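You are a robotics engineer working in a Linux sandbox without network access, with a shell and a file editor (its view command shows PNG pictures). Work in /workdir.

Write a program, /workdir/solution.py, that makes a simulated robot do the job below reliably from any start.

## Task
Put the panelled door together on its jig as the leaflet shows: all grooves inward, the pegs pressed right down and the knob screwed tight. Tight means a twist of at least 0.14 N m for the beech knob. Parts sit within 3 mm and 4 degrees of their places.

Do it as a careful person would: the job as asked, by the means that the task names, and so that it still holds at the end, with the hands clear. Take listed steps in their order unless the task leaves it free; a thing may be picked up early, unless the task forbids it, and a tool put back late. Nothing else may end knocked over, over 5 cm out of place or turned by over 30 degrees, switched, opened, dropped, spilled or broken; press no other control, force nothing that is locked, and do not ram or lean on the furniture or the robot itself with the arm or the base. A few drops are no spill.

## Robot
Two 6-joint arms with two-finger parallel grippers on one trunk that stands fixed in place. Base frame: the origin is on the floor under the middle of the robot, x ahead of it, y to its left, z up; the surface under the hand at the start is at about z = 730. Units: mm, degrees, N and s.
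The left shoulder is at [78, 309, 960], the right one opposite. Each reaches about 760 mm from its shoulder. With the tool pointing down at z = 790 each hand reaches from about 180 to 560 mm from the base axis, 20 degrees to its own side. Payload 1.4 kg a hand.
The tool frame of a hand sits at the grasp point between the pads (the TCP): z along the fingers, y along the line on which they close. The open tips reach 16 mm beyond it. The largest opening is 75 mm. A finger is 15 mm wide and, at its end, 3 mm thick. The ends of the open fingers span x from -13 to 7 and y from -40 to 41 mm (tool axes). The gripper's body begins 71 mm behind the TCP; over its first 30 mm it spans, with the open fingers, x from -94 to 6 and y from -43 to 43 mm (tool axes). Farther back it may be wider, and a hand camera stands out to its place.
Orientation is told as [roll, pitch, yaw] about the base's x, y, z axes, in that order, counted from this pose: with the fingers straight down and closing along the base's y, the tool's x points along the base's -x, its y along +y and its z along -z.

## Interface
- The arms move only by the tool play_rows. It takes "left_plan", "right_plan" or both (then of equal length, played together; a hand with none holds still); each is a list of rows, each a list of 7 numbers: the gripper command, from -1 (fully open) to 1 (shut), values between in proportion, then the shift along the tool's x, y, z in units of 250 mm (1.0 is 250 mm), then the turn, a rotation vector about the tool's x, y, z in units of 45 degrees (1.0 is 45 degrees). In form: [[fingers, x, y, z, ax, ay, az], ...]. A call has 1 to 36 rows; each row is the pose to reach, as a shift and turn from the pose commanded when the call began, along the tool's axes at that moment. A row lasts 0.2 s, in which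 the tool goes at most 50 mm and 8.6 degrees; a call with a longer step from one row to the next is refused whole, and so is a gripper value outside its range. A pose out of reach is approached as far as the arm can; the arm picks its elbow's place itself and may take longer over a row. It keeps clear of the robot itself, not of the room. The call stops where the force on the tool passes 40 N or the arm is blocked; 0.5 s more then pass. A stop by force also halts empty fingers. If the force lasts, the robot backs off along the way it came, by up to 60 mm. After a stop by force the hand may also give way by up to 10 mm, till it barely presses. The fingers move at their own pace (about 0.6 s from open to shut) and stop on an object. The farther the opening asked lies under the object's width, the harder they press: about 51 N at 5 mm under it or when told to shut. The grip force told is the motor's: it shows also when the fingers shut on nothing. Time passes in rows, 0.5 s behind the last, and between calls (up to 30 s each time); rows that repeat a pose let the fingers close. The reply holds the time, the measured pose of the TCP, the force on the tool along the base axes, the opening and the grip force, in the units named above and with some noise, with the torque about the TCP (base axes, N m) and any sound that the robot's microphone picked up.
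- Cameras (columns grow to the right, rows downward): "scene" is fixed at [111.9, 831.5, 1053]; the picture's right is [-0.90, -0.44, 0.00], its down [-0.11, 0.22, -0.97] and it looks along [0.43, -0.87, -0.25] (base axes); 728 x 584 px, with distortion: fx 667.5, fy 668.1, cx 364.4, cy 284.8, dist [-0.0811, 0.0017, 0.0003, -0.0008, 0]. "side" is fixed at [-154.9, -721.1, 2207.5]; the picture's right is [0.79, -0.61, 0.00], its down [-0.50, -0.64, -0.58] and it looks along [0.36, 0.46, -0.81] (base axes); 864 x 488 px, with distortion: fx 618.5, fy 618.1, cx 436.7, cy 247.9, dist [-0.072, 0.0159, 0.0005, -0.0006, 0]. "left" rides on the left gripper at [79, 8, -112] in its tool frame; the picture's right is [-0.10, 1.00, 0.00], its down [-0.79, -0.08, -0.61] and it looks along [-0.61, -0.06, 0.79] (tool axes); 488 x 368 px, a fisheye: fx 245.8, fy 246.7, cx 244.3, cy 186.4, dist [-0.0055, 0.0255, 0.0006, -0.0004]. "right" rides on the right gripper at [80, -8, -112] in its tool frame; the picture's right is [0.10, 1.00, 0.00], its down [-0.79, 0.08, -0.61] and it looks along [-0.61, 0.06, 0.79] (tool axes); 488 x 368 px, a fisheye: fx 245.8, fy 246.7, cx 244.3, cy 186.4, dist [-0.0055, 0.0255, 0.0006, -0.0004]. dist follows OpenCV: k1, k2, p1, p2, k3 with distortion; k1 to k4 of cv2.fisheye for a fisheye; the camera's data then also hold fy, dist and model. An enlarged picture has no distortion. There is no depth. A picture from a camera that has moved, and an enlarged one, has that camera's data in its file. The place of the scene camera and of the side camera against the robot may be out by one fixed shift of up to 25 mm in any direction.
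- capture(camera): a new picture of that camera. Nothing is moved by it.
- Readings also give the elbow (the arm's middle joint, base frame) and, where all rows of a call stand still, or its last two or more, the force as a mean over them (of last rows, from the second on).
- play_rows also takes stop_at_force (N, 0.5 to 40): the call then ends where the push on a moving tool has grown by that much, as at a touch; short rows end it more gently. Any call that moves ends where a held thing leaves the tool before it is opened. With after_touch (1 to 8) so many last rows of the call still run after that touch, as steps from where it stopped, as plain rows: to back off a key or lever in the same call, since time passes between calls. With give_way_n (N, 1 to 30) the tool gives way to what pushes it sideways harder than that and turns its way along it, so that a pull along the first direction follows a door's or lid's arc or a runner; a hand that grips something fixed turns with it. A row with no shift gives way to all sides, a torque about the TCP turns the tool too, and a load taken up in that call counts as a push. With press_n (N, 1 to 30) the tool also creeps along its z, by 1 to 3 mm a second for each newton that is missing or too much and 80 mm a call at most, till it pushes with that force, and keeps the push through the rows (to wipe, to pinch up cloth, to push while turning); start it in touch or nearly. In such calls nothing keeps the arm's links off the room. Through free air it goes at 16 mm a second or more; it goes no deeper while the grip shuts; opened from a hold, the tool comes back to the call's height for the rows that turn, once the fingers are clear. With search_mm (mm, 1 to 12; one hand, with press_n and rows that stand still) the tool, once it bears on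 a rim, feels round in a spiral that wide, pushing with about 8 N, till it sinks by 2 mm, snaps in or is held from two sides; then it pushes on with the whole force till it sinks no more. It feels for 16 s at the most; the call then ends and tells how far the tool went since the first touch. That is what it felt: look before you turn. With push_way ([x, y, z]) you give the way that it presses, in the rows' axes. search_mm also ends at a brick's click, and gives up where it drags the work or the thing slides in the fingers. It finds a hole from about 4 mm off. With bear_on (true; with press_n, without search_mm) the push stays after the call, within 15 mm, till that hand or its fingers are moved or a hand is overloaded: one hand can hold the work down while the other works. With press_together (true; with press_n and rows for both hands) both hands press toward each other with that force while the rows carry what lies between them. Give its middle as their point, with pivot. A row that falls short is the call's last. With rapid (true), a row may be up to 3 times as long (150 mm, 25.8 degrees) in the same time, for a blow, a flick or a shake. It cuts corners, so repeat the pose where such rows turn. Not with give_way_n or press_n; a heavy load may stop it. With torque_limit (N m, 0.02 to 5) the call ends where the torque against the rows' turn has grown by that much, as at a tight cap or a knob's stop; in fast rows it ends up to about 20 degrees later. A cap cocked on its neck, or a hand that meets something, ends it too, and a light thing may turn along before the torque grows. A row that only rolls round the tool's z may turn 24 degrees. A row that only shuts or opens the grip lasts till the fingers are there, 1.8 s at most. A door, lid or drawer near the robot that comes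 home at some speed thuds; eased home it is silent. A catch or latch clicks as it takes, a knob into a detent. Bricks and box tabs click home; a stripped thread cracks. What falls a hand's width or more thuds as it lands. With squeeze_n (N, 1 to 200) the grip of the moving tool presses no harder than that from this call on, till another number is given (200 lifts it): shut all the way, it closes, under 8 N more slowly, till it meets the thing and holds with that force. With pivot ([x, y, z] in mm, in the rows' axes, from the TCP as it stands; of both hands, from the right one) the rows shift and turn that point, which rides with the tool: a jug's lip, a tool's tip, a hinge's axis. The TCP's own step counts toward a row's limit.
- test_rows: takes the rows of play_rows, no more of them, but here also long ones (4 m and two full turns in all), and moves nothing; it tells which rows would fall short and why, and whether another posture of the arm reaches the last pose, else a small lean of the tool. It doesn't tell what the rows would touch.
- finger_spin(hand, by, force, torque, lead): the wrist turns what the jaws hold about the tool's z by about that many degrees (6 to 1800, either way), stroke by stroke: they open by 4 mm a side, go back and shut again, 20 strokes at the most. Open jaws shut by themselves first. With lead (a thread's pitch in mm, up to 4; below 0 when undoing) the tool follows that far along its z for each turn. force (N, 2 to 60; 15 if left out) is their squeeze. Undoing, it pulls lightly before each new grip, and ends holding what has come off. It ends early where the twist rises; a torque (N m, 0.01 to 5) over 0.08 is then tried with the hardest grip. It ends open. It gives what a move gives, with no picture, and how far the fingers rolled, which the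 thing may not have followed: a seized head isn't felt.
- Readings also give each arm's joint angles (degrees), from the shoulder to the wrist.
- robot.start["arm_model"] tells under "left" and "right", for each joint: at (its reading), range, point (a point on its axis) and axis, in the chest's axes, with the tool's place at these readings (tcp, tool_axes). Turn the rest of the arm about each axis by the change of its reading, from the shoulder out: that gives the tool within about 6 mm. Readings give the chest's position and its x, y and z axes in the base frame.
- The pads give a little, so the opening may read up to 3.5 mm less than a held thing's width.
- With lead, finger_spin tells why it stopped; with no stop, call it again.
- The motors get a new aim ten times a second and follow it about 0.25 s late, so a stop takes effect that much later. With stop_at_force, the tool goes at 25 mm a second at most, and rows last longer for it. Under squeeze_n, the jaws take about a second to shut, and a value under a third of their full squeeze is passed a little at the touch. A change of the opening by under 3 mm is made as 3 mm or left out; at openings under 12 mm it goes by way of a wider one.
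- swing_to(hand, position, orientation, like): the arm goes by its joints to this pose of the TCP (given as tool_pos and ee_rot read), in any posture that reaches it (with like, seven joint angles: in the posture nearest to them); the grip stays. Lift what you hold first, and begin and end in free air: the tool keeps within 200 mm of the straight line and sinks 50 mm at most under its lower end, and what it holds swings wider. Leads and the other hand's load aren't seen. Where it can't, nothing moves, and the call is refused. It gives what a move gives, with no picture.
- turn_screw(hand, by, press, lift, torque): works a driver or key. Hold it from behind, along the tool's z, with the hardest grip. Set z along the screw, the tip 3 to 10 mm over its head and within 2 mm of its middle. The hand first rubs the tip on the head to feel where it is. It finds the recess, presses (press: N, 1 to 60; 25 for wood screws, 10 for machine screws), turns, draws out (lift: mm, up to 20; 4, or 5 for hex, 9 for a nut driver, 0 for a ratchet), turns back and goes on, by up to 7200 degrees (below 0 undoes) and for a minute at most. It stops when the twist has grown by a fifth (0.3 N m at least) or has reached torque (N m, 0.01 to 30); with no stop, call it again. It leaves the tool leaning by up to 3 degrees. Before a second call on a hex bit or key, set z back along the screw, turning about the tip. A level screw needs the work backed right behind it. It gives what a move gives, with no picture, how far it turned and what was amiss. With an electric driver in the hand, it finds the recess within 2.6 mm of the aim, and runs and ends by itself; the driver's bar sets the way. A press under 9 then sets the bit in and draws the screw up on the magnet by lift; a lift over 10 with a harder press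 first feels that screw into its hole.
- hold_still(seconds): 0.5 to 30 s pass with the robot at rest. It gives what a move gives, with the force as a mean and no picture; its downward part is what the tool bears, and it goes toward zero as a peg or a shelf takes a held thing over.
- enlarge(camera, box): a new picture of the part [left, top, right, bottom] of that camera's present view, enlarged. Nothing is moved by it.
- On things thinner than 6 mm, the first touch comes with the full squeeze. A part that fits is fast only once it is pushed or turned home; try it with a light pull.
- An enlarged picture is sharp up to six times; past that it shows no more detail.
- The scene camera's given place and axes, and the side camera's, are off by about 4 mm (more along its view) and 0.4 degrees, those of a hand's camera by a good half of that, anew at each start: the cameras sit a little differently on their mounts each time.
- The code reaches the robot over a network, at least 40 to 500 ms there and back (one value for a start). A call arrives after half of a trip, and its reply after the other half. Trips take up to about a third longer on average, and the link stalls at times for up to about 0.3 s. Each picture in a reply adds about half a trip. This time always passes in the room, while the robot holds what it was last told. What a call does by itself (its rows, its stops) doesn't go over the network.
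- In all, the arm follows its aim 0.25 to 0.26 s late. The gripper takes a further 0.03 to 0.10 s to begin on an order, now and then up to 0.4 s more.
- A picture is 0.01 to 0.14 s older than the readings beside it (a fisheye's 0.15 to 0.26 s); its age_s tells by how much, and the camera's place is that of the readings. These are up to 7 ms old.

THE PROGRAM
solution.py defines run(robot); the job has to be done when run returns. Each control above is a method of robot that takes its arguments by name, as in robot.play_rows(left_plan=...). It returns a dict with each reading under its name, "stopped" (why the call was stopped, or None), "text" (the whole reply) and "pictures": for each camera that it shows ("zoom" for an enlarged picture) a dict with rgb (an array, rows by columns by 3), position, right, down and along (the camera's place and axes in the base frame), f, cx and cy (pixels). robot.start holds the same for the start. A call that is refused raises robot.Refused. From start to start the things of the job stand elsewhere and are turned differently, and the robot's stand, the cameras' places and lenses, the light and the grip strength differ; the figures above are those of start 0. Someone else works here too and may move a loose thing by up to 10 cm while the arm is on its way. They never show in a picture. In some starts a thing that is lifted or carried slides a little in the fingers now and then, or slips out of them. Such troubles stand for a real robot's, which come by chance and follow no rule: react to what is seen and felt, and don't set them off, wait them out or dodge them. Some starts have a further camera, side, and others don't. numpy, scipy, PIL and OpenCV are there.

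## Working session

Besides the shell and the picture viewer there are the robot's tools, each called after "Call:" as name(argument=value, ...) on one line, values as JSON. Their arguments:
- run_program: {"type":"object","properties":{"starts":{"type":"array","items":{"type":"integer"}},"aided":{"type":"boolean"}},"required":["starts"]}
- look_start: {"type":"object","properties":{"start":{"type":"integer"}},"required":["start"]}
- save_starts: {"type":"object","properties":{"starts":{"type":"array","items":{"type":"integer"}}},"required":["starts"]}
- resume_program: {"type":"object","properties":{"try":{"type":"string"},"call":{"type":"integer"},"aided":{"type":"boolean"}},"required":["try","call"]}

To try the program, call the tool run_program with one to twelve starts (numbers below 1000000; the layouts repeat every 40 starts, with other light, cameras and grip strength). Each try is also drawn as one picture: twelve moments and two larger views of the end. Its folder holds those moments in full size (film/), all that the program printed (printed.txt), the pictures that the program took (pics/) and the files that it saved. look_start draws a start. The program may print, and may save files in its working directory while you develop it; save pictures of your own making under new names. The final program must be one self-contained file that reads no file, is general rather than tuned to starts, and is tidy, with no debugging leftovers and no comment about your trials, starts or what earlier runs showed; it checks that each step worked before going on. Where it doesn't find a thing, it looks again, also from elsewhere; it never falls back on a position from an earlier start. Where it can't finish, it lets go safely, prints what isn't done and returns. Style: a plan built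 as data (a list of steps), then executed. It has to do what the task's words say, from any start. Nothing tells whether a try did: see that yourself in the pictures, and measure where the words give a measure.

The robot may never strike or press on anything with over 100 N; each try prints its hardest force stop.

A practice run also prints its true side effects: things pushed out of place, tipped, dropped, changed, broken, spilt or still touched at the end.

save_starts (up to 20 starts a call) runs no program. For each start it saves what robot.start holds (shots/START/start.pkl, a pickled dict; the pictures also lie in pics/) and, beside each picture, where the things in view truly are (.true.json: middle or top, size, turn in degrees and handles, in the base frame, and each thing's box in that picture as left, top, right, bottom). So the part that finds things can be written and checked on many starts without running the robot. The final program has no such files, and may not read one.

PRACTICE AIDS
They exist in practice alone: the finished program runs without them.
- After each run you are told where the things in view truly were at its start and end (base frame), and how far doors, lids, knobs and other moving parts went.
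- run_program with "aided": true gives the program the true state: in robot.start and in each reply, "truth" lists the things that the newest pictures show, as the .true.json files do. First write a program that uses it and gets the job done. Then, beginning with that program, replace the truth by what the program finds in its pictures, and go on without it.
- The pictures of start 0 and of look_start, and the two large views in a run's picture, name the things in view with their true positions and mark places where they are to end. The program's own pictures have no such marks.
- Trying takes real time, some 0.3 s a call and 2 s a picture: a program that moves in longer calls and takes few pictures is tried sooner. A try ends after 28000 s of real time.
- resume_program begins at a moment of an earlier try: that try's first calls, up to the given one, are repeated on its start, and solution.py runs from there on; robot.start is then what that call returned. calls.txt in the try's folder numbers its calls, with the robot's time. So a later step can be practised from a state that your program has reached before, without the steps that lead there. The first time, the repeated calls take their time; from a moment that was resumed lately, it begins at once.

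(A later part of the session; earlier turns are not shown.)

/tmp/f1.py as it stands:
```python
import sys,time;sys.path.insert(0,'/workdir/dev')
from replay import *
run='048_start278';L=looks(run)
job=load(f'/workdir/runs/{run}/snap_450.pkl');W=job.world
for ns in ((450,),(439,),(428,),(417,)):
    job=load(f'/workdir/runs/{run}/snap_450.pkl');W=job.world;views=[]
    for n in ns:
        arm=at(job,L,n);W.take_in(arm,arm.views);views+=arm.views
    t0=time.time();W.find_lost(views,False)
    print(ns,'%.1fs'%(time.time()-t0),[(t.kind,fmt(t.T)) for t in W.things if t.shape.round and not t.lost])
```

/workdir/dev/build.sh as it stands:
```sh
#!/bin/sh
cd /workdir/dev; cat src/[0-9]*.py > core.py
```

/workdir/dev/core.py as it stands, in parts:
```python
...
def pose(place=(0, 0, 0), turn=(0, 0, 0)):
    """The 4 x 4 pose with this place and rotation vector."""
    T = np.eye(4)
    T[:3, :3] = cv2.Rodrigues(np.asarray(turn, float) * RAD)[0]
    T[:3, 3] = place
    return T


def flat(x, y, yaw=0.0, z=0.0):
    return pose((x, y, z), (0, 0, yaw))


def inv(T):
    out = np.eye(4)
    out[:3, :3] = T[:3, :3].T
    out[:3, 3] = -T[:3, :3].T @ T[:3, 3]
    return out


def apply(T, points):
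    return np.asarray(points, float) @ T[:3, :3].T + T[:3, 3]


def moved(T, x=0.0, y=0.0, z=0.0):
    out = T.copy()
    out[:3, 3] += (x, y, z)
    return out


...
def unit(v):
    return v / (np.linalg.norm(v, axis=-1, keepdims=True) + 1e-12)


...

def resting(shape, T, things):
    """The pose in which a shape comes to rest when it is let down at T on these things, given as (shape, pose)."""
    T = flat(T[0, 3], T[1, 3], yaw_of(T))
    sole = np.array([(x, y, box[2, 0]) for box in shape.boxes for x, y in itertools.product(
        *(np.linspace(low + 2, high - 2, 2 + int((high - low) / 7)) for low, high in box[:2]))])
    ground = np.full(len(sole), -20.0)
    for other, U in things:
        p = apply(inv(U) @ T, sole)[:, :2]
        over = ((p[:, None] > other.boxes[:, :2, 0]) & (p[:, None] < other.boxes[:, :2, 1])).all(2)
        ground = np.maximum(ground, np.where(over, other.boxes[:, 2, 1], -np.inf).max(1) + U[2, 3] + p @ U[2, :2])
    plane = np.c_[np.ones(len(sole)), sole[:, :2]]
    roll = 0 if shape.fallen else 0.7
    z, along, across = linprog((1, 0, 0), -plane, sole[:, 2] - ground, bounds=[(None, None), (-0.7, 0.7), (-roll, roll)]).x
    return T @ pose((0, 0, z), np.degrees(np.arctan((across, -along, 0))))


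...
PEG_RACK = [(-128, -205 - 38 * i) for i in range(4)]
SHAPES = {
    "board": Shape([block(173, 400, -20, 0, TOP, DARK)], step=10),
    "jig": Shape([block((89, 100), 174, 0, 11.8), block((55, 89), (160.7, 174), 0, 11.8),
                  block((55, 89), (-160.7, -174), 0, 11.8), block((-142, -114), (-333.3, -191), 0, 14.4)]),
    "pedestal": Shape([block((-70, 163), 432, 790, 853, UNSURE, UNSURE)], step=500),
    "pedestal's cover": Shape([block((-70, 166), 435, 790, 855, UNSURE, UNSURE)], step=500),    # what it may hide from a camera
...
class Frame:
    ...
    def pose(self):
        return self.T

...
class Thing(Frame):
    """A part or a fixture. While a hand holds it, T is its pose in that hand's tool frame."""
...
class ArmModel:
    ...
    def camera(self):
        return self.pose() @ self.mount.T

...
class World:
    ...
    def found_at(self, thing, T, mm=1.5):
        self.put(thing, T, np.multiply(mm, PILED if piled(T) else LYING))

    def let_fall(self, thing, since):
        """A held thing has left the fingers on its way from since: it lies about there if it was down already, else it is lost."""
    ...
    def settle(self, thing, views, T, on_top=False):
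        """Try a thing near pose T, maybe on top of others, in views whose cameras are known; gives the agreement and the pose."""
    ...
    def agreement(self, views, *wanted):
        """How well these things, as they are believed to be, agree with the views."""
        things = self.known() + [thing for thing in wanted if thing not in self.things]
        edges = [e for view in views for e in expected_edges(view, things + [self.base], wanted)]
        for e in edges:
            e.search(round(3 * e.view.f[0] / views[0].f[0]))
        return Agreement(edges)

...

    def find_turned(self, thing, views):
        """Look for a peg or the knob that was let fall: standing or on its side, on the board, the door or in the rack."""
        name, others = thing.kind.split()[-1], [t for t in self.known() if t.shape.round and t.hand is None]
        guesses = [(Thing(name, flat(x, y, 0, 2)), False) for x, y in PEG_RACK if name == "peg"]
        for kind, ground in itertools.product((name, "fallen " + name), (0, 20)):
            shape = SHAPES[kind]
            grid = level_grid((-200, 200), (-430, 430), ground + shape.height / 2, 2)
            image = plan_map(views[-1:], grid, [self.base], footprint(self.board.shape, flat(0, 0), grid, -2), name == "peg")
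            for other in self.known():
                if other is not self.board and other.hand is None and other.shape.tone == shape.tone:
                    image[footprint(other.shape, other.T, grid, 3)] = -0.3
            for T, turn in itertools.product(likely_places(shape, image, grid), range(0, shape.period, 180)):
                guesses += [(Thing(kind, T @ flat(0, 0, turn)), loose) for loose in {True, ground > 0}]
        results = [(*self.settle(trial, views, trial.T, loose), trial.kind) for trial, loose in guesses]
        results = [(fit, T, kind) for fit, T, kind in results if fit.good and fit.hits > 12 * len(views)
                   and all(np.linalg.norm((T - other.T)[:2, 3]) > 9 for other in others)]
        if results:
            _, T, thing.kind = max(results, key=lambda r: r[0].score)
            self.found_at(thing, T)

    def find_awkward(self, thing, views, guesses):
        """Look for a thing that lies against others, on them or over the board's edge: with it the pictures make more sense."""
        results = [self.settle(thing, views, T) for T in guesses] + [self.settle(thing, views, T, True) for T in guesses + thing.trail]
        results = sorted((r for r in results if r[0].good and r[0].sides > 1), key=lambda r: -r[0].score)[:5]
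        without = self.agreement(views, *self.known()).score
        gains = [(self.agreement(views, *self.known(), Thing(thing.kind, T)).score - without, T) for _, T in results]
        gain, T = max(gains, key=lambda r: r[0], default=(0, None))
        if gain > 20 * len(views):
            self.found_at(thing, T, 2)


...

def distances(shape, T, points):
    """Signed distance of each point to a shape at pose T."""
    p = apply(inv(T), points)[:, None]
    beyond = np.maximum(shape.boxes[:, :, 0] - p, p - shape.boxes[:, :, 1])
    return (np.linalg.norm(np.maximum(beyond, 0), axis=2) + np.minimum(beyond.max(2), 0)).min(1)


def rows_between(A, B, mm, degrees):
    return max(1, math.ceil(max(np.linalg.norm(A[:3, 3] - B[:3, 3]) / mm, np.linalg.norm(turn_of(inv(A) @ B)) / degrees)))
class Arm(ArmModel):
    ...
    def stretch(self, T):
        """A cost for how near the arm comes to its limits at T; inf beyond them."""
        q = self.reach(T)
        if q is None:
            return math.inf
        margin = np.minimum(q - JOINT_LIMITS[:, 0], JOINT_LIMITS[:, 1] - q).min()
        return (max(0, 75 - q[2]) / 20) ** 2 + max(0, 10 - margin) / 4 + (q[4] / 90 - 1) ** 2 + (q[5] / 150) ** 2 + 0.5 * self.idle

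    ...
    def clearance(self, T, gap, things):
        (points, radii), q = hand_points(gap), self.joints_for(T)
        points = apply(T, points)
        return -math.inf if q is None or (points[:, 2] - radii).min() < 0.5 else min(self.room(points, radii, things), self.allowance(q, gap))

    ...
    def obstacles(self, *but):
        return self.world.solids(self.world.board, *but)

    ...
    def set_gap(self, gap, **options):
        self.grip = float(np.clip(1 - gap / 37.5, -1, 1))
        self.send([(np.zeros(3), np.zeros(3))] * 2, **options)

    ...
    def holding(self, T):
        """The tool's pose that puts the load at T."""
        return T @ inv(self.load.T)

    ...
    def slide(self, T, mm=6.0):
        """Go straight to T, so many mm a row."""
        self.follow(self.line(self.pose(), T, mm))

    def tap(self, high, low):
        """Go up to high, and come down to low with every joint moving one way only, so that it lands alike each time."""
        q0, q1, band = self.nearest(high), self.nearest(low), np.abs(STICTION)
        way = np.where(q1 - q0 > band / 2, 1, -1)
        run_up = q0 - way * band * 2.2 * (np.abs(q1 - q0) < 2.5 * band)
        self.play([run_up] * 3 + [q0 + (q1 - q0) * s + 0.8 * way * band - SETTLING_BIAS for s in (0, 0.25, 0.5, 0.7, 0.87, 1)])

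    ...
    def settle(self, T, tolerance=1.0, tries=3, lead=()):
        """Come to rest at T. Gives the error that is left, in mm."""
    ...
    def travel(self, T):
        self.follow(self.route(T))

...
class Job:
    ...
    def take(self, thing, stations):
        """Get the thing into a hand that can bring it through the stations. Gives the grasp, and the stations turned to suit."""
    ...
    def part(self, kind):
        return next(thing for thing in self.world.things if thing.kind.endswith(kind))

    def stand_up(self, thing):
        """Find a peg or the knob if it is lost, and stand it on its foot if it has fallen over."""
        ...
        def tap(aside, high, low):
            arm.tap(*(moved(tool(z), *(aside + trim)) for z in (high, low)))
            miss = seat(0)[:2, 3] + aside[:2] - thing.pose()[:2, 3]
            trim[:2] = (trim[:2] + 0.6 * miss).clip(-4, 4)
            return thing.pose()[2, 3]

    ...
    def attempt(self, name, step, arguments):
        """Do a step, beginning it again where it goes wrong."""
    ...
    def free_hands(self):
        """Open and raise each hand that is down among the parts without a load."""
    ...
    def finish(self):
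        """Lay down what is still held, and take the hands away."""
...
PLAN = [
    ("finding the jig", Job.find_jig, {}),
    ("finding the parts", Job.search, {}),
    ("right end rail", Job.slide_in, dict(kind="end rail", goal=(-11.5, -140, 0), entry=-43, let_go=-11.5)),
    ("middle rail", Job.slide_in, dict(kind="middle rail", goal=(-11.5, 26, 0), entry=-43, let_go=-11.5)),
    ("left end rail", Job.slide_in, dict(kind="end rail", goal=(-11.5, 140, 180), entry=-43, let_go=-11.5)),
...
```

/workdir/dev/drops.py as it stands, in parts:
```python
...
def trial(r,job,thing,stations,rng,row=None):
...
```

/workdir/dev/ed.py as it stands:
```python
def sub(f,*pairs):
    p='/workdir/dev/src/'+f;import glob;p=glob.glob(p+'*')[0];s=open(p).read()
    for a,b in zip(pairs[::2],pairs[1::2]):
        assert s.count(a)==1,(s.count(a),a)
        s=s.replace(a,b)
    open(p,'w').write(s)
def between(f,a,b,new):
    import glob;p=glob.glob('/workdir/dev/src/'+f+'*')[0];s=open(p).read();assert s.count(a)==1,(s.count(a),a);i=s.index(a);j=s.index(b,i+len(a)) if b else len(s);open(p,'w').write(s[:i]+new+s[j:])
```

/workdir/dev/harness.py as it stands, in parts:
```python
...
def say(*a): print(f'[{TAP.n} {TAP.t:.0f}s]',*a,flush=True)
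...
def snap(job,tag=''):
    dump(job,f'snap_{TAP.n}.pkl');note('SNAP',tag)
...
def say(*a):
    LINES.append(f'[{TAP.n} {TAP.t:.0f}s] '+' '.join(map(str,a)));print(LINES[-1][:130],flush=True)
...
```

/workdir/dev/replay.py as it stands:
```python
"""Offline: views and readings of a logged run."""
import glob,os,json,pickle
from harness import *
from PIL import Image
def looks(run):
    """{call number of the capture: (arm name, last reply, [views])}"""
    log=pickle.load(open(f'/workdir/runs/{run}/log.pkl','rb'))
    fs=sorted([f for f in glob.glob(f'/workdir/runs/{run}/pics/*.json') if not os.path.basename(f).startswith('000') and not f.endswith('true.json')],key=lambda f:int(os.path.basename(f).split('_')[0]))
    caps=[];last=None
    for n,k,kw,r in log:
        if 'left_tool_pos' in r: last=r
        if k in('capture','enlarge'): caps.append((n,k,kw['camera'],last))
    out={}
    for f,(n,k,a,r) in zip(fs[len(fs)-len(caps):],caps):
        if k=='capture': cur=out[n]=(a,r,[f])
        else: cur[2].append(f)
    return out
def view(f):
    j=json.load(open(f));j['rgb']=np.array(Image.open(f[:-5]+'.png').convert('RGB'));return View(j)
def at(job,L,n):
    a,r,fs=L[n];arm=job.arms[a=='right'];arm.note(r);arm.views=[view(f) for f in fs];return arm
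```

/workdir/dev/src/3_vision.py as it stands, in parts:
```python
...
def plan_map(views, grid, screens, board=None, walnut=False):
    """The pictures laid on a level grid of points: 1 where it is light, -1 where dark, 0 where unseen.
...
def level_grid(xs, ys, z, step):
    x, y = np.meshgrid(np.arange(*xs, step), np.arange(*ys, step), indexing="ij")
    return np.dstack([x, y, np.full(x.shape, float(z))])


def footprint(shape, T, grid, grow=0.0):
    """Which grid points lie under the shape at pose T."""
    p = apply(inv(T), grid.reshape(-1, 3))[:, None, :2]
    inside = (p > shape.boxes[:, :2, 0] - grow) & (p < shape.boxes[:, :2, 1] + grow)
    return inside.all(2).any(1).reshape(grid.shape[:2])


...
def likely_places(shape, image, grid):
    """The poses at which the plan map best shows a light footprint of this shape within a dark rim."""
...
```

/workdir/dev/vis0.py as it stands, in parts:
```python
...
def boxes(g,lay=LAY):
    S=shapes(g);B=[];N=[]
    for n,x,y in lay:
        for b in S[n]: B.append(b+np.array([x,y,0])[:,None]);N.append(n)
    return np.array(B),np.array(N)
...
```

```bash
cd /workdir; cat > /tmp/e1.py <<'EOF'
import sys;sys.path.insert(0,'/workdir/dev')
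from ed import *
between('4','    def find_turned(','    def find_awkward(','''    def find_turned(self, thing, views):
        """Look for a peg or the knob that was let fall: in a hole, or standing or on its side on the board or the door."""
        name, solids = thing.kind.split()[-1], self.solids(self.board)
        holes = [flat(x, y, 0, 2) for x, y in PEG_RACK] + [moved(thing.goal, z=z) for z in (4, 12) if thing.goal is not None]
        results = [(self.agreement(views, Thing(name, T)), T, name) for T in holes if name == "peg"]
        for kind, ground in itertools.product((name, "fallen " + name), (0, 20)):
            shape = SHAPES[kind]
            grid = level_grid((-200, 200), (-430, 430), ground + shape.height / 2, 2)
            image = plan_map(views[-1:], grid, [self.base], footprint(self.board.shape, flat(0, 0), grid, -2), name == "peg")
            for other, U in solids:
                image[footprint(other, U, grid, 3) & (other.tone == shape.tone)] = -0.3
            for T, turn, on_top in itertools.product(likely_places(shape, image, grid), range(0, shape.period, 180), {True, ground > 0}):
                fit, T = self.settle(Thing(kind, T), views, T @ flat(0, 0, turn), on_top)
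                if min(distances(other, U, apply(T, [(0, 0, 5)]))[0] for other, U in solids) > 3:
                    results.append((fit, T, kind))

        def plain(fit, T, kind):
            """From right above, a standing peg looks like a hole."""
            slant = max(1 - unit(view.camera[:3, 3] - T[:3, 3])[2] for view in views)
            return (fit.good and fit.count > (26 if T[2, 3] < 1 or T[2, 3] > 13 else 14) and (kind != "peg" or slant > 0.035)
                    and all(math.dist(T[:2, 3], U[:2, 3]) > 9 for other, U in solids if other.round))

        results = [result for result in results if plain(*result)]
        if results:
            _, T, thing.kind = max(results, key=lambda r: r[0].score)
            self.found_at(thing, T)

''')
sub('5','''def distances(shape, T, points):
    """Signed distance of each point to a shape at pose T."""
    p = apply(inv(T), points)[:, None]
    beyond = np.maximum(shape.boxes[:, :, 0] - p, p - shape.boxes[:, :, 1])
    return (np.linalg.norm(np.maximum(beyond, 0), axis=2) + np.minimum(beyond.max(2), 0)).min(1)


''','')
sub('2','''def resting(''','''def distances(shape, T, points):
    """Signed distance of each point to a shape at pose T."""
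    p = apply(inv(T), points)[:, None]
    beyond = np.maximum(shape.boxes[:, :, 0] - p, p - shape.boxes[:, :, 1])
    return (np.linalg.norm(np.maximum(beyond, 0), axis=2) + np.minimum(beyond.max(2), 0)).min(1)


def resting(''')
EOF
python3 /tmp/e1.py && sh dev/build.sh; sed -i 's/for ns in .*/for ns in ((450,),(439,),(428,),(417,),(390,),(445,),(441,)):/' /tmp/f1.py; OMP_NUM_THREADS=1 python3 /tmp/f1.py; sed -n '/dropped/,$p' runs/049_start255/trace.txt | cut -c1-190 | head -24
```

```text
(450,) 10.1s [('knob', '(-77.9 -314.7 0.0|0.0 0.0 0.5)'), ('fallen peg', '(-116.1 -283.0 14.2|0.1 0.3 91.0)'), ('fallen peg', '(-29.6 -253.1 0.0|0.0 0.0 24.9)'), ('fallen peg', '(-78.3 -213.2 0.0|0.0 0.0 42.3)')]
(439,) 10.3s [('knob', '(-78.1 -314.1 0.0|0.0 0.0 -1.4)')]
(428,) 9.9s [('fallen peg', '(-30.4 -253.4 0.0|0.0 0.0 23.5)'), ('fallen peg', '(-78.0 -212.8 0.0|0.0 0.0 43.5)')]
(417,) 9.6s [('fallen peg', '(-78.1 -213.0 0.0|0.0 0.0 41.4)')]
(390,) 9.0s [('fallen peg', '(-74.0 33.1 20.8|-0.3 -0.5 39.5)'), ('fallen peg', '(-182.2 -43.9 -19.9|0.1 0.1 89.5)')]
(445,) 8.8s [('fallen peg', '(-73.9 32.8 20.5|0.4 -0.2 39.4)')]
(441,) 8.9s [('fallen peg', '(-73.7 32.4 20.7|-0.1 0.2 41.5)')]
[23 107s] dropped peg row 10 of 19 hand (-59.4 8.6 70.9|0.6 0.5 -6.0)
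[26 114s]  look l (-73.4 -11.7 145.9|-9.8 0.1 89.6) corr [-1.9 -0.2 -0.5] p:0/0.00/0.0 F(-79.5 -51.9 0.0|0.0 0.0 -5.9) [ 1.2  0.1 -1. ] 0.0
[26 114s]  found fallen peg (-83.6 -38.3 0.0|0.0 0.0 118.8) (-83, -38, 5, 90)
[26 114s] righting at [-90. -55.   0.] from (-83.6 -38.3 0.0|0.0 0.0 118.8)
[26 114s] > pick fallen peg right off8 tilt28
[31 138s]  look r (-73.6 -53.6 36.4|24.3 12.9 -60.9) corr [ 1.7 -3.5 -2.9] fp:47/0.96/0.9 F(-83.4 -37.9 0.0|0.0 0.0 119.7) [-0.1 -0.2 -0.5] 30.0
[36 151s] < pick True
[37 151s]  look r (-76.8 -50.2 35.3|24.3 14.1 -60.3) corr [-0.2 -0.6 -0.4] fp:24/0.92/1.0 L(-84.0 -37.6 18.8|-0.1 0.1 -60.0) [ 0.5  0.1 -0.2] 8.4
[46 184s]  look l (-78.7 -8.0 147.5|-10.0 -0.3 90.1) corr [ 0.3  0.6 -0.2] fp:0/0.00/0.0 F(-86.8 -48.9 0.0|0.0 0.0 45.4) [0.  0.8 0.3] 0.0
[46 184s]  ends peg (-92.6 -56.7 0.0|0.0 0.0 0.9) (-92, -57, 17, 180)
[46 184s] > pick peg left off0 tilt0
[49 192s]  look l (-126.8 -243.7 67.1|-0.3 -0.3 45.0) corr [-0.   0.5 -0.4] er:17/0.76/0.7 p:25/1.00/1.0 F(-128.0 -243.1 2.0|0.0 0.0 0.0) [ 0.7 -0.8 -0.6] 30.0
[52 200s] < pick True
[53 200s]  look l (-128.3 -242.5 60.8|0.2 0.2 44.9) corr [-0.2  0.1 -0.3] er:16/0.62/0.6 p:11/1.00/1.0 L(-128.2 -242.4 23.8|0.8 -0.4 44.9) [ 1.6 -1.9 -0.3] 8.4
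[54 203s] dropped peg row 7 of 16 hand (-26.0 -150.2 68.2|-0.3 0.6 65.3)
[59 219s]  look r (-82.9 -178.9 148.2|-0.0 -0.2 90.0) corr [-0.3 -0.2 -0.8] p:50/0.50/0.0 p:0/0.00/0.0 F(-73.2 -192.8 0.0|0.0 0.0 65.3) [-0.7 -0.3  0. ] 29.6
[59 219s]  found peg (-124.1 -244.6 0.0|0.0 0.0 -1.1) (-128, -281, 19, 0)
[59 219s]  ends peg (-124.1 -244.6 0.0|0.0 0.0 -1.1) (-128, -281, 19, 0)
[59 219s] SNAP 
```

```bash
cd /workdir; cat > /tmp/e1.py <<'EOF'
import sys;sys.path.insert(0,'/workdir/dev')
from ed import *
sub('4','''                if min(distances(other, U, apply(T, [(0, 0, 5)]))[0] for other, U in solids) > 3:''','''                if T[2, 3] > -3 and min(distances(other, U, apply(T, [(0, 0, 5)]))[0] for other, U in solids) > 3:''')
EOF
python3 /tmp/e1.py && sh dev/build.sh
cat >> dev/drops.py <<'EOF'
def tumble(job,thing,rng,box=(-130,20,-150,150),z=8):
    """Take the thing and let it go, leaning, somewhere."""
    for _ in range(3):
        try: grasp,_=job.take(thing,[flat(-40,0,0,34)]);break
        except Trouble as e: say('T take',e);job.free_hands();job.stand_up(thing)
    arm=grasp.arm
    for _ in range(300):
        lean=30 if thing.kind=='peg' else 48;a=rng.uniform(0,6.28)
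        T=flat(rng.uniform(*box[:2]),rng.uniform(*box[2:]),rng.uniform(0,360),z+lean/4)@pose(turn=(lean*math.cos(a),lean*math.sin(a),0))
        if arm.stretch(arm.holding(T))<4 and arm.clearance(arm.holding(T),grasp.gap,arm.obstacles())>8: break
    with contextlib.suppress(Trouble):
        arm.travel(arm.holding(T));arm.set_gap(grasp.gap+10)
    if thing.hand: arm.load=None;job.world.let_fall(thing,thing.pose())
    arm.slide(moved(arm.pose(),z=35))
_drop=drop
def use_tumble(**k):
    global drop
    drop=lambda job,thing,st,rng,row: tumble(job,thing,rng,**k)
EOF
cat > solution.py <<'EOF'
import sys;sys.path.insert(0,'/workdir/dev')
from drops import *
def run(robot):
    r=tap(robot,0);job=Job(r);rng=np.random.default_rng(int(robot.start['left_tool_pos'][0]*10));use_tumble()
    try:
        for p in PLAN[:2]: job.attempt(*p)
        peg=[t for t in job.world.things if t.kind=='peg'][0];knob=job.part('knob')
        for t in (peg,peg,peg,knob,knob):
            if t in job.world.things: trial(r,job,t,None,rng)
        snap(job)
    finally: finish()
EOF
```

```text
(no output)
```

Call:
run_program(starts=[253,276,272], aided=true)

```text
start 253: the program crashed; ended at 2943 s after 795 calls; force stops 0; side effects: none; picture: runs/050_start253/film.png
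truly, at the start (base frame, mm): knob stile middle [482.0, 5.0, 766.0], turned -90.0 degrees; end rail middle [397.0, 227.0, 760.0], turned -90.0 degrees; end rail middle [397.0, 367.0, 760.0], turned -90.0 degrees; middle rail middle [397.0, 297.0, 760.0], turned -90.0 degrees; long muntin middle [259.0, 295.0, 760.0], turned -90.0 degrees; short muntin middle [197.0, 275.0, 760.0], turned -90.0 degrees; long panel middle [463.0, -280.0, 759.0], turned -90.0 degrees; short panel middle [287.0, -227.0, 759.0], turned -90.0 degrees; long panel middle [376.0, -280.0, 759.0], turned -90.0 degrees; short panel middle [287.0, -344.0, 759.0], turned -90.0 degrees; walnut peg middle [207.0, -200.0, 769.0], turned -90.0 degrees; walnut peg middle [207.0, -238.0, 769.0], turned -90.0 degrees; walnut peg middle [207.0, -276.0, 769.0], turned -90.0 degrees; walnut peg middle [207.0, -314.0, 769.0], turned -90.0 degrees; beech knob middle [207.0, -367.0, 765.0], turned -90.0 degrees; door jig board middle [335.0, 5.0, 747.0], turned -90.0 degrees
truly, at the end (base frame, mm): knob stile middle [482.0, 5.0, 766.0], turned -90.0 degrees; end rail middle [397.0, 227.0, 760.0], turned -90.0 degrees; end rail middle [397.0, 367.0, 760.0], turned -90.0 degrees; middle rail middle [397.0, 297.0, 760.0], turned -90.0 degrees; long muntin middle [259.0, 295.0, 760.0], turned -90.0 degrees; short muntin middle [197.0, 275.0, 760.0], turned -90.0 degrees; long panel middle [463.0, -280.0, 759.0], turned -90.0 degrees; short panel middle [287.0, -227.0, 759.0], turned -90.0 degrees; long panel middle [376.0, -280.0, 759.0], turned -90.0 degrees; short panel middle [287.0, -344.0, 759.0], turned -90.0 degrees; walnut peg middle [333.0, -49.0, 767.0], turned 11.0 degrees; walnut peg middle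 [207.0, -238.0, 769.0], turned -90.0 degrees; walnut peg middle [207.0, -276.0, 769.0], turned -90.0 degrees; walnut peg middle [207.0, -314.0, 769.0], turned -90.0 degrees; beech knob middle [271.0, 61.0, 764.0], turned 112.0 degrees; door jig board middle [335.0, 5.0, 747.0], turned -90.0 degrees
0), (-128, -319, 1
[180 661s] T the fallen peg does not stay on its foot [(-27, -13, 5, 90), (-128, -243, 19, 0), (-128, -281, 19, 0), (-128, -319, 1
[295 1109s] T the fallen peg could not be taken [(-36, -5, 17, 0), (-128, -243, 19, 0), (-128, -281, 19, 0), (-128, -319, 19, 0)]
[325 1226s] T take the fallen peg does not lie as it did
[339 1270s]  found fallen peg (-100.8 54.1 0.0|0.0 0.0 74.0) (-100, 54, 5, 90)
[402 1530s] T the fallen peg does not stay on its foot [(-87, 39, 5, 90), (-128, -243, 19, 0), (-128, -281, 19, 0), (-128, -319, 1
[520 1993s] T the fallen peg does not stay on its foot [(-86, 38, 5, 90), (-128, -243, 19, 0), (-128, -281, 19, 0), (-128, -319, 1
[587 2270s] T the fallen peg does not stay on its foot [(-87, 38, 5, 90), (-128, -243, 19, 0), (-128, -281, 19, 0), (-128, -319, 1
[605 2339s]  found fallen peg (-110.2 -107.8 0.0|0.0 0.0 154.9) (-109, -108, 5, 90)
[638 2461s]  ends peg (-2.5 -51.0 0.0|0.0 0.0 0.8) (-2, -54, 17, 0)
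[653 2511s]  found knob (-89.5 170.7 0.0|0.0 0.0 1.1) (-90, 172, 14, 173)
[653 2511s]  ends knob (-89.5 170.7 0.0|0.0 0.0 1.1) (-90, 172, 14, 173)
[713 2723s]   !! play_rows stopped in row 1 (left hand): the held thing left the tool None
[713 2723s] T take the left arm was stopped in row 1 (left hand): the held thing left the tool; the commanded pose is now the meas
[743 2791s]   !! play_rows stopped in row 2 (left hand): the held thing left the tool None
[743 2791s] T take the left arm was stopped in row 2 (left hand): the held thing left the tool; the commanded pose is now the meas
[789 2923s] T take the knob could not be taken
real 2706 s 0@0 1@6
Traceback (most recent call last):
  File "solution.py", line 9, in run
    if t in job.world.things: trial(r,job,t,None,rng)
                              ~~~~~^^^^^^^^^^^^^^^^^^
  File "/workdir/dev/drops.py", line 28, in trial
    drop(job,thing,stations,rng,row)
    ~~~~^^^^^^^^^^^^^^^^^^^^^^^^^^^^
  File "/workdir/dev/drops.py", line 59, in <lambda>
    drop=lambda job,thing,st,rng,row: tumble(job,thing,rng,**k)
                                      ~~~~~~^^^^^^^^^^^^^^^^^^^
  File "/workdir/dev/drops.py", line 47, in tumble
    arm=grasp.arm
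        ^^^^^
UnboundLocalError: cannot access local variable 'grasp' where it is not associated with a value

start 276: the program crashed; ended at 138 s after 32 calls; force stops 0; side effects: none; picture: runs/050_start276/film.png
truly, at the start (base frame, mm): knob stile middle [482.0, 105.0, 766.0], turned -90.0 degrees; end rail middle [397.0, 327.0, 760.0], turned -90.0 degrees; end rail middle [397.0, 467.0, 760.0], turned -90.0 degrees; middle rail middle [397.0, 397.0, 760.0], turned -90.0 degrees; long muntin middle [259.0, 395.0, 760.0], turned -90.0 degrees; short muntin middle [197.0, 375.0, 760.0], turned -90.0 degrees; long panel middle [463.0, -180.0, 759.0], turned -90.0 degrees; short panel middle [287.0, -127.0, 759.0], turned -90.0 degrees; long panel middle [376.0, -180.0, 759.0], turned -90.0 degrees; short panel middle [287.0, -244.0, 759.0], turned -90.0 degrees; walnut peg middle [207.0, -100.0, 769.0], turned -90.0 degrees; walnut peg middle [207.0, -138.0, 769.0], turned -90.0 degrees; walnut peg middle [207.0, -176.0, 769.0], turned -90.0 degrees; walnut peg middle [207.0, -214.0, 769.0], turned -90.0 degrees; beech knob middle [207.0, -267.0, 765.0], turned -90.0 degrees; hinge stile middle [404.0, 105.0, 760.0], turned -90.0 degrees
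truly, at the end (base frame, mm): knob stile middle [482.0, 105.0, 766.0], turned -90.0 degrees; end rail middle [397.0, 327.0, 760.0], turned -90.0 degrees; end rail middle [397.0, 467.0, 760.0], turned -90.0 degrees; middle rail middle [397.0, 397.0, 760.0], turned -90.0 degrees; long muntin middle [259.0, 395.0, 760.0], turned -90.0 degrees; short muntin middle [197.0, 375.0, 760.0], turned -90.0 degrees; long panel middle [463.0, -180.0, 759.0], turned -90.0 degrees; short panel middle [287.0, -127.0, 759.0], turned -90.0 degrees; long panel middle [376.0, -180.0, 759.0], turned -90.0 degrees; short panel middle [287.0, -244.0, 759.0], turned -90.0 degrees; walnut peg middle [216.0, -92.0, 781.0], turned -85.0 degrees; walnut peg middle [207.0, -138.0, 769.0], turned -90.0 degrees; walnut peg middle [207.0, -176.0, 769.0], turned -90.0 degrees; walnut peg middle [207.0, -214.0, 769.0], turned -90.0 degrees; beech knob middle [207.0, -267.0, 765.0], turned -90.0 degrees; hinge stile middle [404.0, 105.0, 760.0], turned -90.0 degrees
[21 102s]   !! play_rows stopped in row 10 (right hand): the held thing left the tool None
real 145 s 0@0 1@0
Traceback (most recent call last):
  File "solution.py", line 9, in run
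    if t in job.world.things: trial(r,job,t,None,rng)
                              ~~~~~^^^^^^^^^^^^^^^^^^
  File "/workdir/dev/drops.py", line 33, in trial
    if not k: say(' found',thing.kind,fmt(thing.T),min(truly(r,name),key=lambda t:math.dist(t[:2],thing.T[:2,3])))
                                                       ~~~~~^^^^^^^^
  File "/workdir/dev/drops.py", line 25, in truly
    return [(round(t['centre'][0]-B[0]),round(t['centre'][1]-B[1]),round(t['centre'][2]-750),t['tilt']) for t in r.truth if t['name'].endswith(name)]
                                  ^
NameError: name 'B' is not defined. Did you mean: 'b'?

start 272: the program crashed; ended at 473 s after 118 calls; force stops 0; side effects: none; picture: runs/050_start272/film.png
truly, at the start (base frame, mm): knob stile middle [632.0, 5.0, 766.0], turned -90.0 degrees; end rail middle [547.0, 227.0, 760.0], turned -90.0 degrees; end rail middle [547.0, 367.0, 760.0], turned -90.0 degrees; middle rail middle [547.0, 297.0, 760.0], turned -90.0 degrees; long muntin middle [409.0, 295.0, 760.0], turned -90.0 degrees; short muntin middle [347.0, 275.0, 760.0], turned -90.0 degrees; long panel middle [613.0, -280.0, 759.0], turned -90.0 degrees; short panel middle [437.0, -227.0, 759.0], turned -90.0 degrees; long panel middle [526.0, -280.0, 759.0], turned -90.0 degrees; short panel middle [437.0, -344.0, 759.0], turned -90.0 degrees; walnut peg middle [357.0, -200.0, 769.0], turned -90.0 degrees; walnut peg middle [357.0, -238.0, 769.0], turned -90.0 degrees; walnut peg middle [357.0, -276.0, 769.0], turned -90.0 degrees; walnut peg middle [357.0, -314.0, 769.0], turned -90.0 degrees; beech knob middle [357.0, -367.0, 765.0], turned -90.0 degrees
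truly, at the end (base frame, mm): knob stile middle [632.0, 5.0, 766.0], turned -90.0 degrees; end rail middle [547.0, 227.0, 760.0], turned -90.0 degrees; end rail middle [547.0, 367.0, 760.0], turned -90.0 degrees; middle rail middle [547.0, 297.0, 760.0], turned -90.0 degrees; long muntin middle [409.0, 295.0, 760.0], turned -90.0 degrees; short muntin middle [347.0, 275.0, 760.0], turned -90.0 degrees; long panel middle [613.0, -280.0, 759.0], turned -90.0 degrees; short panel middle [437.0, -227.0, 759.0], turned -90.0 degrees; long panel middle [526.0, -280.0, 759.0], turned -90.0 degrees; short panel middle [437.0, -344.0, 759.0], turned -90.0 degrees; walnut peg middle [483.0, 3.0, 767.0], turned -150.0 degrees; walnut peg middle [357.0, -238.0, 769.0], turned -90.0 degrees; walnut peg middle [357.0, -276.0, 769.0], turned -90.0 degrees; walnut peg middle [357.0, -314.0, 769.0], turned -90.0 degrees; beech knob middle [357.0, -367.0, 765.0], turned -90.0 degrees; hinge stile middle [554.0, 5.0, 760.0], turned -90.0 degrees
[27 127s]  found fallen peg (-75.7 59.4 0.0|0.0 0.0 163.1) (-76, 59, 5, 90)
[51 219s]  ends peg (-93.4 53.7 0.0|0.0 0.0 -0.1) (-93, 53, 17, 0)
[65 270s]  found fallen peg (-9.4 -20.7 0.0|0.0 0.0 172.0) (-10, -21, 5, 90)
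[84 346s]  ends peg (-6.0 209.9 8.8|37.0 -0.9 -1.0) (-2, -2, 17, 0)
[118 472s] T take the peg does not lie as it did
real 395 s 0@0 1@0
Traceback (most recent call last):
  File "/workdir/dev/drops.py", line 45, in tumble
    try: grasp,_=job.take(thing,[flat(-40,0,0,34)]);break
                 ~~~~~~~~^^^^^^^^^^^^^^^^^^^^^^^^^^
  File "/workdir/dev/core.py", line 1837, in take
    raise Trouble(f"the {kind} does not lie as it did")
core.Trouble: the peg does not lie as it did

During handling of the above exception, another exception occurred:

Traceback (most recent call last):
  File "solution.py", line 9, in run
    if t in job.world.things: trial(r,job,t,None,rng)
                              ~~~~~^^^^^^^^^^^^^^^^^^
  File "/workdir/dev/drops.py", line 28, in trial
    drop(job,thing,stations,rng,row)
    ~~~~^^^^^^^^^^^^^^^^^^^^^^^^^^^^
  File "/workdir/dev/drops.py", line 59, in <lambda>
    drop=lambda job,thing,st,rng,row: tumble(job,thing,rng,**k)
                                      ~~~~~~^^^^^^^^^^^^^^^^^^^
  File "/workdir/dev/drops.py", line 46, in tumble
    except Trouble as e: say('T take',e);job.free_hands();job.stand_up(thing)
                                                          ~~~~~~~~~~~~^^^^^^^
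  File "/workdir/dev/core.py", line 2003, in stand_up
    grasp, (T,) = self.take(thing, [plan_righting(self.arms, thing)])
                  ~~~~~~~~~^^^^^^^^^^^^^^^^^^^^^^^^^^^^^^^^^^^^^^^^^^
  File "/workdir/dev/core.py", line 1842, in take
    raise Trouble(f"no hand can take the {thing.kind} to its place")
core.Trouble: no hand can take the fallen peg to its place
```

```bash
cd /workdir; grep -v '^\[[0-9]* [0-9]*s\] <' runs/050_start253/trace.txt | sed -n '/found fallen/,$p' | sed 's/corr \[[^]]*\]//; s/\] *\[[^]]*\] / /' | cut -c1-150 | head -75
```

```text
[28 121s]  found fallen peg (-40.1 -30.7 0.0|0.0 0.0 142.7) (-40, -31, 5, 90)
[28 121s] righting at [-30.  -0.   0.] from (-40.1 -30.7 0.0|0.0 0.0 142.7)
[28 121s] > pick fallen peg right off8 tilt0
[31 156s]  look r (-31.5 -33.5 42.1|0.4 -0.4 -36.9)  fp:48/0.92/0.9 F(-39.9 -30.4 0.0|0.0 0.0 142.3) [ 0.  -0.4  0. ] 29.6
[35 164s]  look r (-32.2 -36.9 36.8|-0.2 0.0 -37.7)  fp:24/0.92/1.0 L(-40.3 -31.0 19.2|-0.1 0.1 -37.5) [ 0.5 -0.3 -0.5] 8.6
[35 164s] > put_down fallen peg right off8 tilt0
[37 172s]  look r (-59.1 -45.6 33.4|0.0 -0.3 89.5)  fp:24/0.88/0.8 L(-59.0 -55.5 15.8|-0.1 -0.4 89.2) [ 0.3 -0.1  0.6] 8.6
[39 176s]  look r (-60.8 -44.5 20.0|0.2 0.0 90.4)  fp:24/0.92/1.0 L(-60.6 -54.2 2.3|0.1 -0.1 90.1) [ 0.5 -0.7 -0.7] 8.6
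[40 180s] > release fallen peg right off8 tilt0
[44 184s]  look r (-61.6 -47.3 35.9|-0.6 0.3 90.1)  fp:48/0.77/0.8 F(-61.3 -57.6 0.0|0.0 0.0 90.1) [ 0.   0.5 -0.7] 29.6
[44 184s] > pick fallen peg right off8 tilt28
[47 190s]  look r (-59.6 -41.3 38.0|-27.1 0.0 89.3)  fp:47/0.94/0.8 F(-61.5 -57.8 0.0|0.0 0.0 89.8) [-1.3 -0.9  0. ] 29.6
[52 201s]  look r (-63.0 -44.5 34.0|-28.4 0.3 89.8)  fp:24/0.92/1.0 L(-63.1 -58.8 16.9|-0.3 0.2 89.9) [ 1.   2.6 -0.3] 8.6
[60 226s]  look r (-37.4 20.6 155.1|0.0 -0.1 89.9)  fp:0/0.00/0.0 F(-29.8 4.5 0.0|0.0 0.0 59.9) [-0.6 -1.3 -0.2] 29.6
[60 226s] righting at [-30.   0.   0.] from (-26.2 13.3 0.0|0.0 0.0 60.5)
[60 226s] > pick fallen peg left off8 tilt28
[64 253s]  look l (-31.2 2.3 35.5|24.1 -13.3 -118.5)  sm:27/0.74/0.5 fp:47/0.83/0.5 F(-25.7 13.7 0.0|0.0 0.0 61.9) [-0.1 -0.3  0.2] 30.4
[69 264s]  look l (-32.4 1.9 33.8|25.1 -13.4 -118.3)  fp:22/0.95/0.9 L(-26.1 13.6 16.3|-0.1 0.2 -118.6) [-0.4  2.4 -0.3] 8.8
[78 298s]  look r (-37.2 12.1 155.9|0.1 -0.1 90.0)  fp:0/0.00/0.0 F(-29.1 -4.7 0.0|0.0 0.0 -59.7) [-0.5 -0.2  0.4] 29.6
[78 298s] righting at [-30.  -0.   0.] from (-28.3 -15.0 0.0|0.0 0.0 111.3)
[78 298s] > pick fallen peg right off8 tilt28
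[81 313s]  look r (-32.4 -1.1 39.2|-25.5 -10.0 110.6)  fp:47/0.91/0.8 F(-27.9 -15.1 0.0|0.0 0.0 110.5) [ 0.3 -0.3 -0.4] 29.6
[86 324s]  look r (-33.9 -2.9 34.4|-26.6 -9.8 110.7)  fp:23/0.87/0.8 L(-29.1 -15.7 17.0|0.2 0.3 110.4) [ 0.   0.2 -0.6] 8.6
[94 349s]  look r (-37.0 21.0 155.4|0.4 -0.1 89.9)  fp:0/0.00/0.0 F(-29.7 4.4 0.0|0.0 0.0 60.1) [-0.5 -0.3  0.1] 29.7
[94 349s] righting at [-30.   0.   0.] from (-22.5 9.8 0.0|0.0 0.0 51.1)
[94 349s] > pick fallen peg left off8 tilt28
[98 376s]  look l (-29.0 -2.1 39.0|21.2 -17.4 -128.5)  fp:47/0.94/0.7 F(-21.9 10.4 0.0|0.0 0.0 50.9) [0.2 0.4 0. ] 29.8
[104 390s]  look l (-31.9 0.2 34.0|22.0 -17.5 -129.5)  fp:23/0.91/0.9 L(-22.3 11.7 17.0|0.3 0.3 -129.1) [-0.4 -0.5 -0.1] 8.6
[110 410s] T the fallen peg does not stay on its foot [(-27, -15, 5, 90), (-128, -243, 19, 0), (-128, -281, 19, 0), (-128, -319, 19, 0)]
[113 424s]  look r (-35.9 11.8 155.6|0.2 -0.1 89.8)  fp:0/0.00/0.0 F(-29.0 -4.9 0.0|0.0 0.0 -59.6) [ 0.4  1.3 -0.5] 29.7
[113 424s] righting at [-30.  -0.   0.] from (-27.5 -14.9 0.0|0.0 0.0 112.9)
[113 424s] > pick fallen peg right off8 tilt28
[116 439s]  look r (-31.6 -1.6 39.9|-25.3 -10.8 112.6)  er:19/0.68/0.7 fp:47/0.96/0.8 F(-27.2 -15.2 0.0|0.0 0.0 112.8) [-0.8 -0.3  0.8] 29.7
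[121 450s]  look r (-33.6 -2.4 33.9|-26.2 -10.8 113.0)  fp:22/1.00/1.0 L(-28.1 -15.2 16.6|0.1 0.4 112.6) [ 0.5  1.9 -0.1] 8.6
[129 475s]  look r (-39.1 20.4 155.2|0.1 -0.1 89.9)  fp:0/0.00/0.0 F(-30.8 4.2 0.0|0.0 0.0 60.0) [ 0.4 -0.2 -1. ] 29.6
[129 475s] righting at [-30.   0.   0.] from (-25.1 12.2 0.0|0.0 0.0 55.6)
[129 475s] > pick fallen peg left off8 tilt28
[133 501s]  look l (-31.5 -1.3 39.4|22.4 -15.9 -124.1)  sm:30/0.77/0.6 fp:47/0.89/0.5 F(-24.5 12.6 0.0|0.0 0.0 56.9) [-0.1  0.1 -0.2] 29.6
[138 512s]  look l (-33.2 2.0 34.2|24.0 -15.3 -123.4)  fp:23/0.91/0.9 L(-25.6 13.8 16.9|0.2 0.3 -123.4) [ 0.3  0.2 -1.1] 8.8
[147 546s]  look r (-37.4 10.5 157.6|0.2 -0.1 89.8)  fp:0/0.00/0.0 F(-29.4 -4.9 0.0|0.0 0.0 -59.8) [-1.3 -0.5 -1.5] 29.6
[147 546s] righting at [-30.  -0.   0.] from (-24.2 -13.3 0.0|0.0 0.0 122.1)
[147 546s] > pick fallen peg right off8 tilt28
[150 561s]  look r (-30.5 -0.9 39.0|-23.1 -14.7 121.7)  fp:47/0.94/0.8 F(-24.0 -13.1 0.0|0.0 0.0 121.8) [-0.7 -1.3 -0.5] 29.6
[156 576s]  look r (-32.0 -1.9 33.8|-24.5 -14.7 122.0)  fp:23/0.91/0.9 L(-24.8 -13.5 17.0|-0.4 0.4 121.9) [-0.2  0.2  0.4] 8.7
[164 600s]  look r (-38.6 20.8 155.8|0.1 -0.1 89.9)  fp:0/0.00/0.0 F(-29.9 4.1 0.0|0.0 0.0 59.9) [-0.2 -0.6 -0.3] 29.8
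[164 600s] righting at [-30.   0.   0.] from (-25.2 11.1 0.0|0.0 0.0 58.0)
[164 600s] > pick fallen peg left off8 tilt28
[168 628s]  look l (-31.2 -1.6 38.8|23.3 -15.0 -121.7)  fp:47/0.89/0.7 F(-24.5 12.0 0.0|0.0 0.0 58.0) [0.5 0.  0.4] 29.8
[174 642s]  look l (-33.2 0.3 33.9|24.0 -14.8 -122.3)  fp:23/0.83/0.7 L(-25.6 12.2 16.5|-0.0 0.4 -122.1) [ 0.6 -0.8 -1.4] 8.8
[180 661s] T the fallen peg does not stay on its foot [(-27, -13, 5, 90), (-128, -243, 19, 0), (-128, -281, 19, 0), (-128, -319, 19, 0)]
[183 675s]  look r (-35.5 11.6 156.4|0.2 -0.0 89.9)  lm:24/0.79/0.7 fp:0/0.00/0.0 F(-28.3 -4.9 0.0|0.0 0.0 -59.7) [-0.2  0.6 -0.1] 29.8
[183 675s] righting at [-30.  -0.   0.] from (-26.9 -13.9 0.0|0.0 0.0 114.9)
[183 675s] > pick fallen peg right off8 tilt28
[186 690s]  look r (-31.7 0.2 40.6|-24.6 -11.6 114.3)  fp:47/0.89/0.7 F(-26.6 -13.9 0.0|0.0 0.0 115.2) [-0.9 -0.3  0.6] 29.8
[192 705s]  look r (-33.2 -1.8 34.5|-25.7 -11.8 115.3)  fp:23/0.96/0.9 L(-27.3 -14.4 17.6|-0.1 0.4 115.1) [ 0.7  2.2 -1.3] 8.7
[200 730s]  look r (-38.9 19.7 156.7|0.3 -0.1 89.7)  fp:0/0.00/0.0 F(-31.1 4.0 0.0|0.0 0.0 60.1) [-1.3 -0.9 -0.4] 29.8
[202 738s]  look r (11.0 15.3 150.8|0.2 9.5 -0.1)  fp:0/0.00/0.0 F(-31.1 4.0 0.0|0.0 0.0 60.1) [0.8 1.4 0.3] 29.8
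[205 755s]  look l (8.1 139.1 208.3|-9.9 -0.3 90.3)  fp:0/0.00/0.0 F(-31.1 4.0 0.0|0.0 0.0 60.1) [0.3 0.3 0.7] 29.8
[208 772s]  look r (10.3 -138.2 214.3|9.8 -0.3 -90.1)  hs:59/0.76/0.7 fp:0/0.00/0.0 F(-31.1 4.0 0.0|0.0 0.0 60.1) [0.2 1.  0.5] 29.8
[208 772s] righting at [   0. -110.    0.] from (158.1 -237.8 12.4|0.0 0.0 89.8)
[208 772s] > push fallen peg at[ 158.1 -237.8] by[ 0.2 45. ]
[212 792s]  look r (156.9 -267.4 56.1|0.3 -0.3 90.1)  fp:0/0.00/0.0 F(158.1 -237.8 12.4|0.0 0.0 89.8) [-0.9  0.7  0. ] 0.0
[217 808s]  look r (156.9 -224.5 54.1|0.2 0.3 89.7)  fp:2/0.00/0.0 F(158.1 -192.2 0.0|0.0 0.0 89.8) [-0.5  0.1  0.3] 0.0
[217 808s] > pick fallen peg right off8 tilt-40
[220 817s]  look r (157.1 -205.2 41.9|39.4 -0.0 90.0)  lp:56/0.86/0.6 fp:0/0.00/0.0 F(158.1 -192.2 0.0|0.0 0.0 89.8) [-2.2  0.5 -0.4] 30.0
[222 823s]  look r (-8.5 -98.9 214.4|-0.1 0.6 89.8)  fp:0/0.00/0.0 F(158.1 -192.2 0.0|0.0 0.0 89.8) [ 0.4 -0.3  0.4] 30.0
[224 830s]  look r (-9.0 -302.9 217.3|-0.1 0.1 90.1)  fp:0/0.00/0.0 F(158.1 -192.2 0.0|0.0 0.0 89.8) [-0.9 -0.3  0.8] 30.0
[227 846s]  look l (8.1 139.0 208.1|-10.0 -0.3 89.9)  lm:38/0.87/0.4 fp:0/0.00/0.0 F(158.1 -192.2 0.0|0.0 0.0 89.8) [-1.1  0.8 -0.6] 29.8
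[229 852s]  look l (7.4 306.1 210.5|-0.2 0.2 89.9)  fp:0/0.00/0.0 F(158.1 -192.2 0.0|0.0 0.0 89.8) [0.7 0.3 0.2] 29.8
[232 868s]  look r (111.2 -100.6 184.9|0.4 -0.2 -0.4)  fp:0/0.00/0.0 F(158.1 -192.2 0.0|0.0 0.0 89.8) [1.  0.1 0.3] 30.0
[232 868s] > push fallen peg at[ 158.4 -253.4] by[ 0.6 45. ]
[235 881s]  look r (157.5 -283.2 50.1|-0.2 0.3 89.2)  fp:0/0.00/0.0 F(158.4 -253.4 12.4|0.0 0.0 89.3) [ 1.2  0.3 -0.5] 0.0
[240 896s]  look r (158.2 -241.3 55.4|0.1 0.5 89.5)  fp:0/0.00/0.0 F(159.0 -208.5 6.2|-22.5 0.3 89.3) [-0.5  0.5 -0.9] 0.0
[240 896s] > pick fallen peg right off8 tilt0
[244 912s]  look r (162.4 -188.3 43.5|-22.0 -0.1 -91.3)  fp:16/0.12/0.0 F(175.7 -208.3 7.2|-22.2 1.8 85.8) [-0.6 -0.1  0.1] 30.0
```

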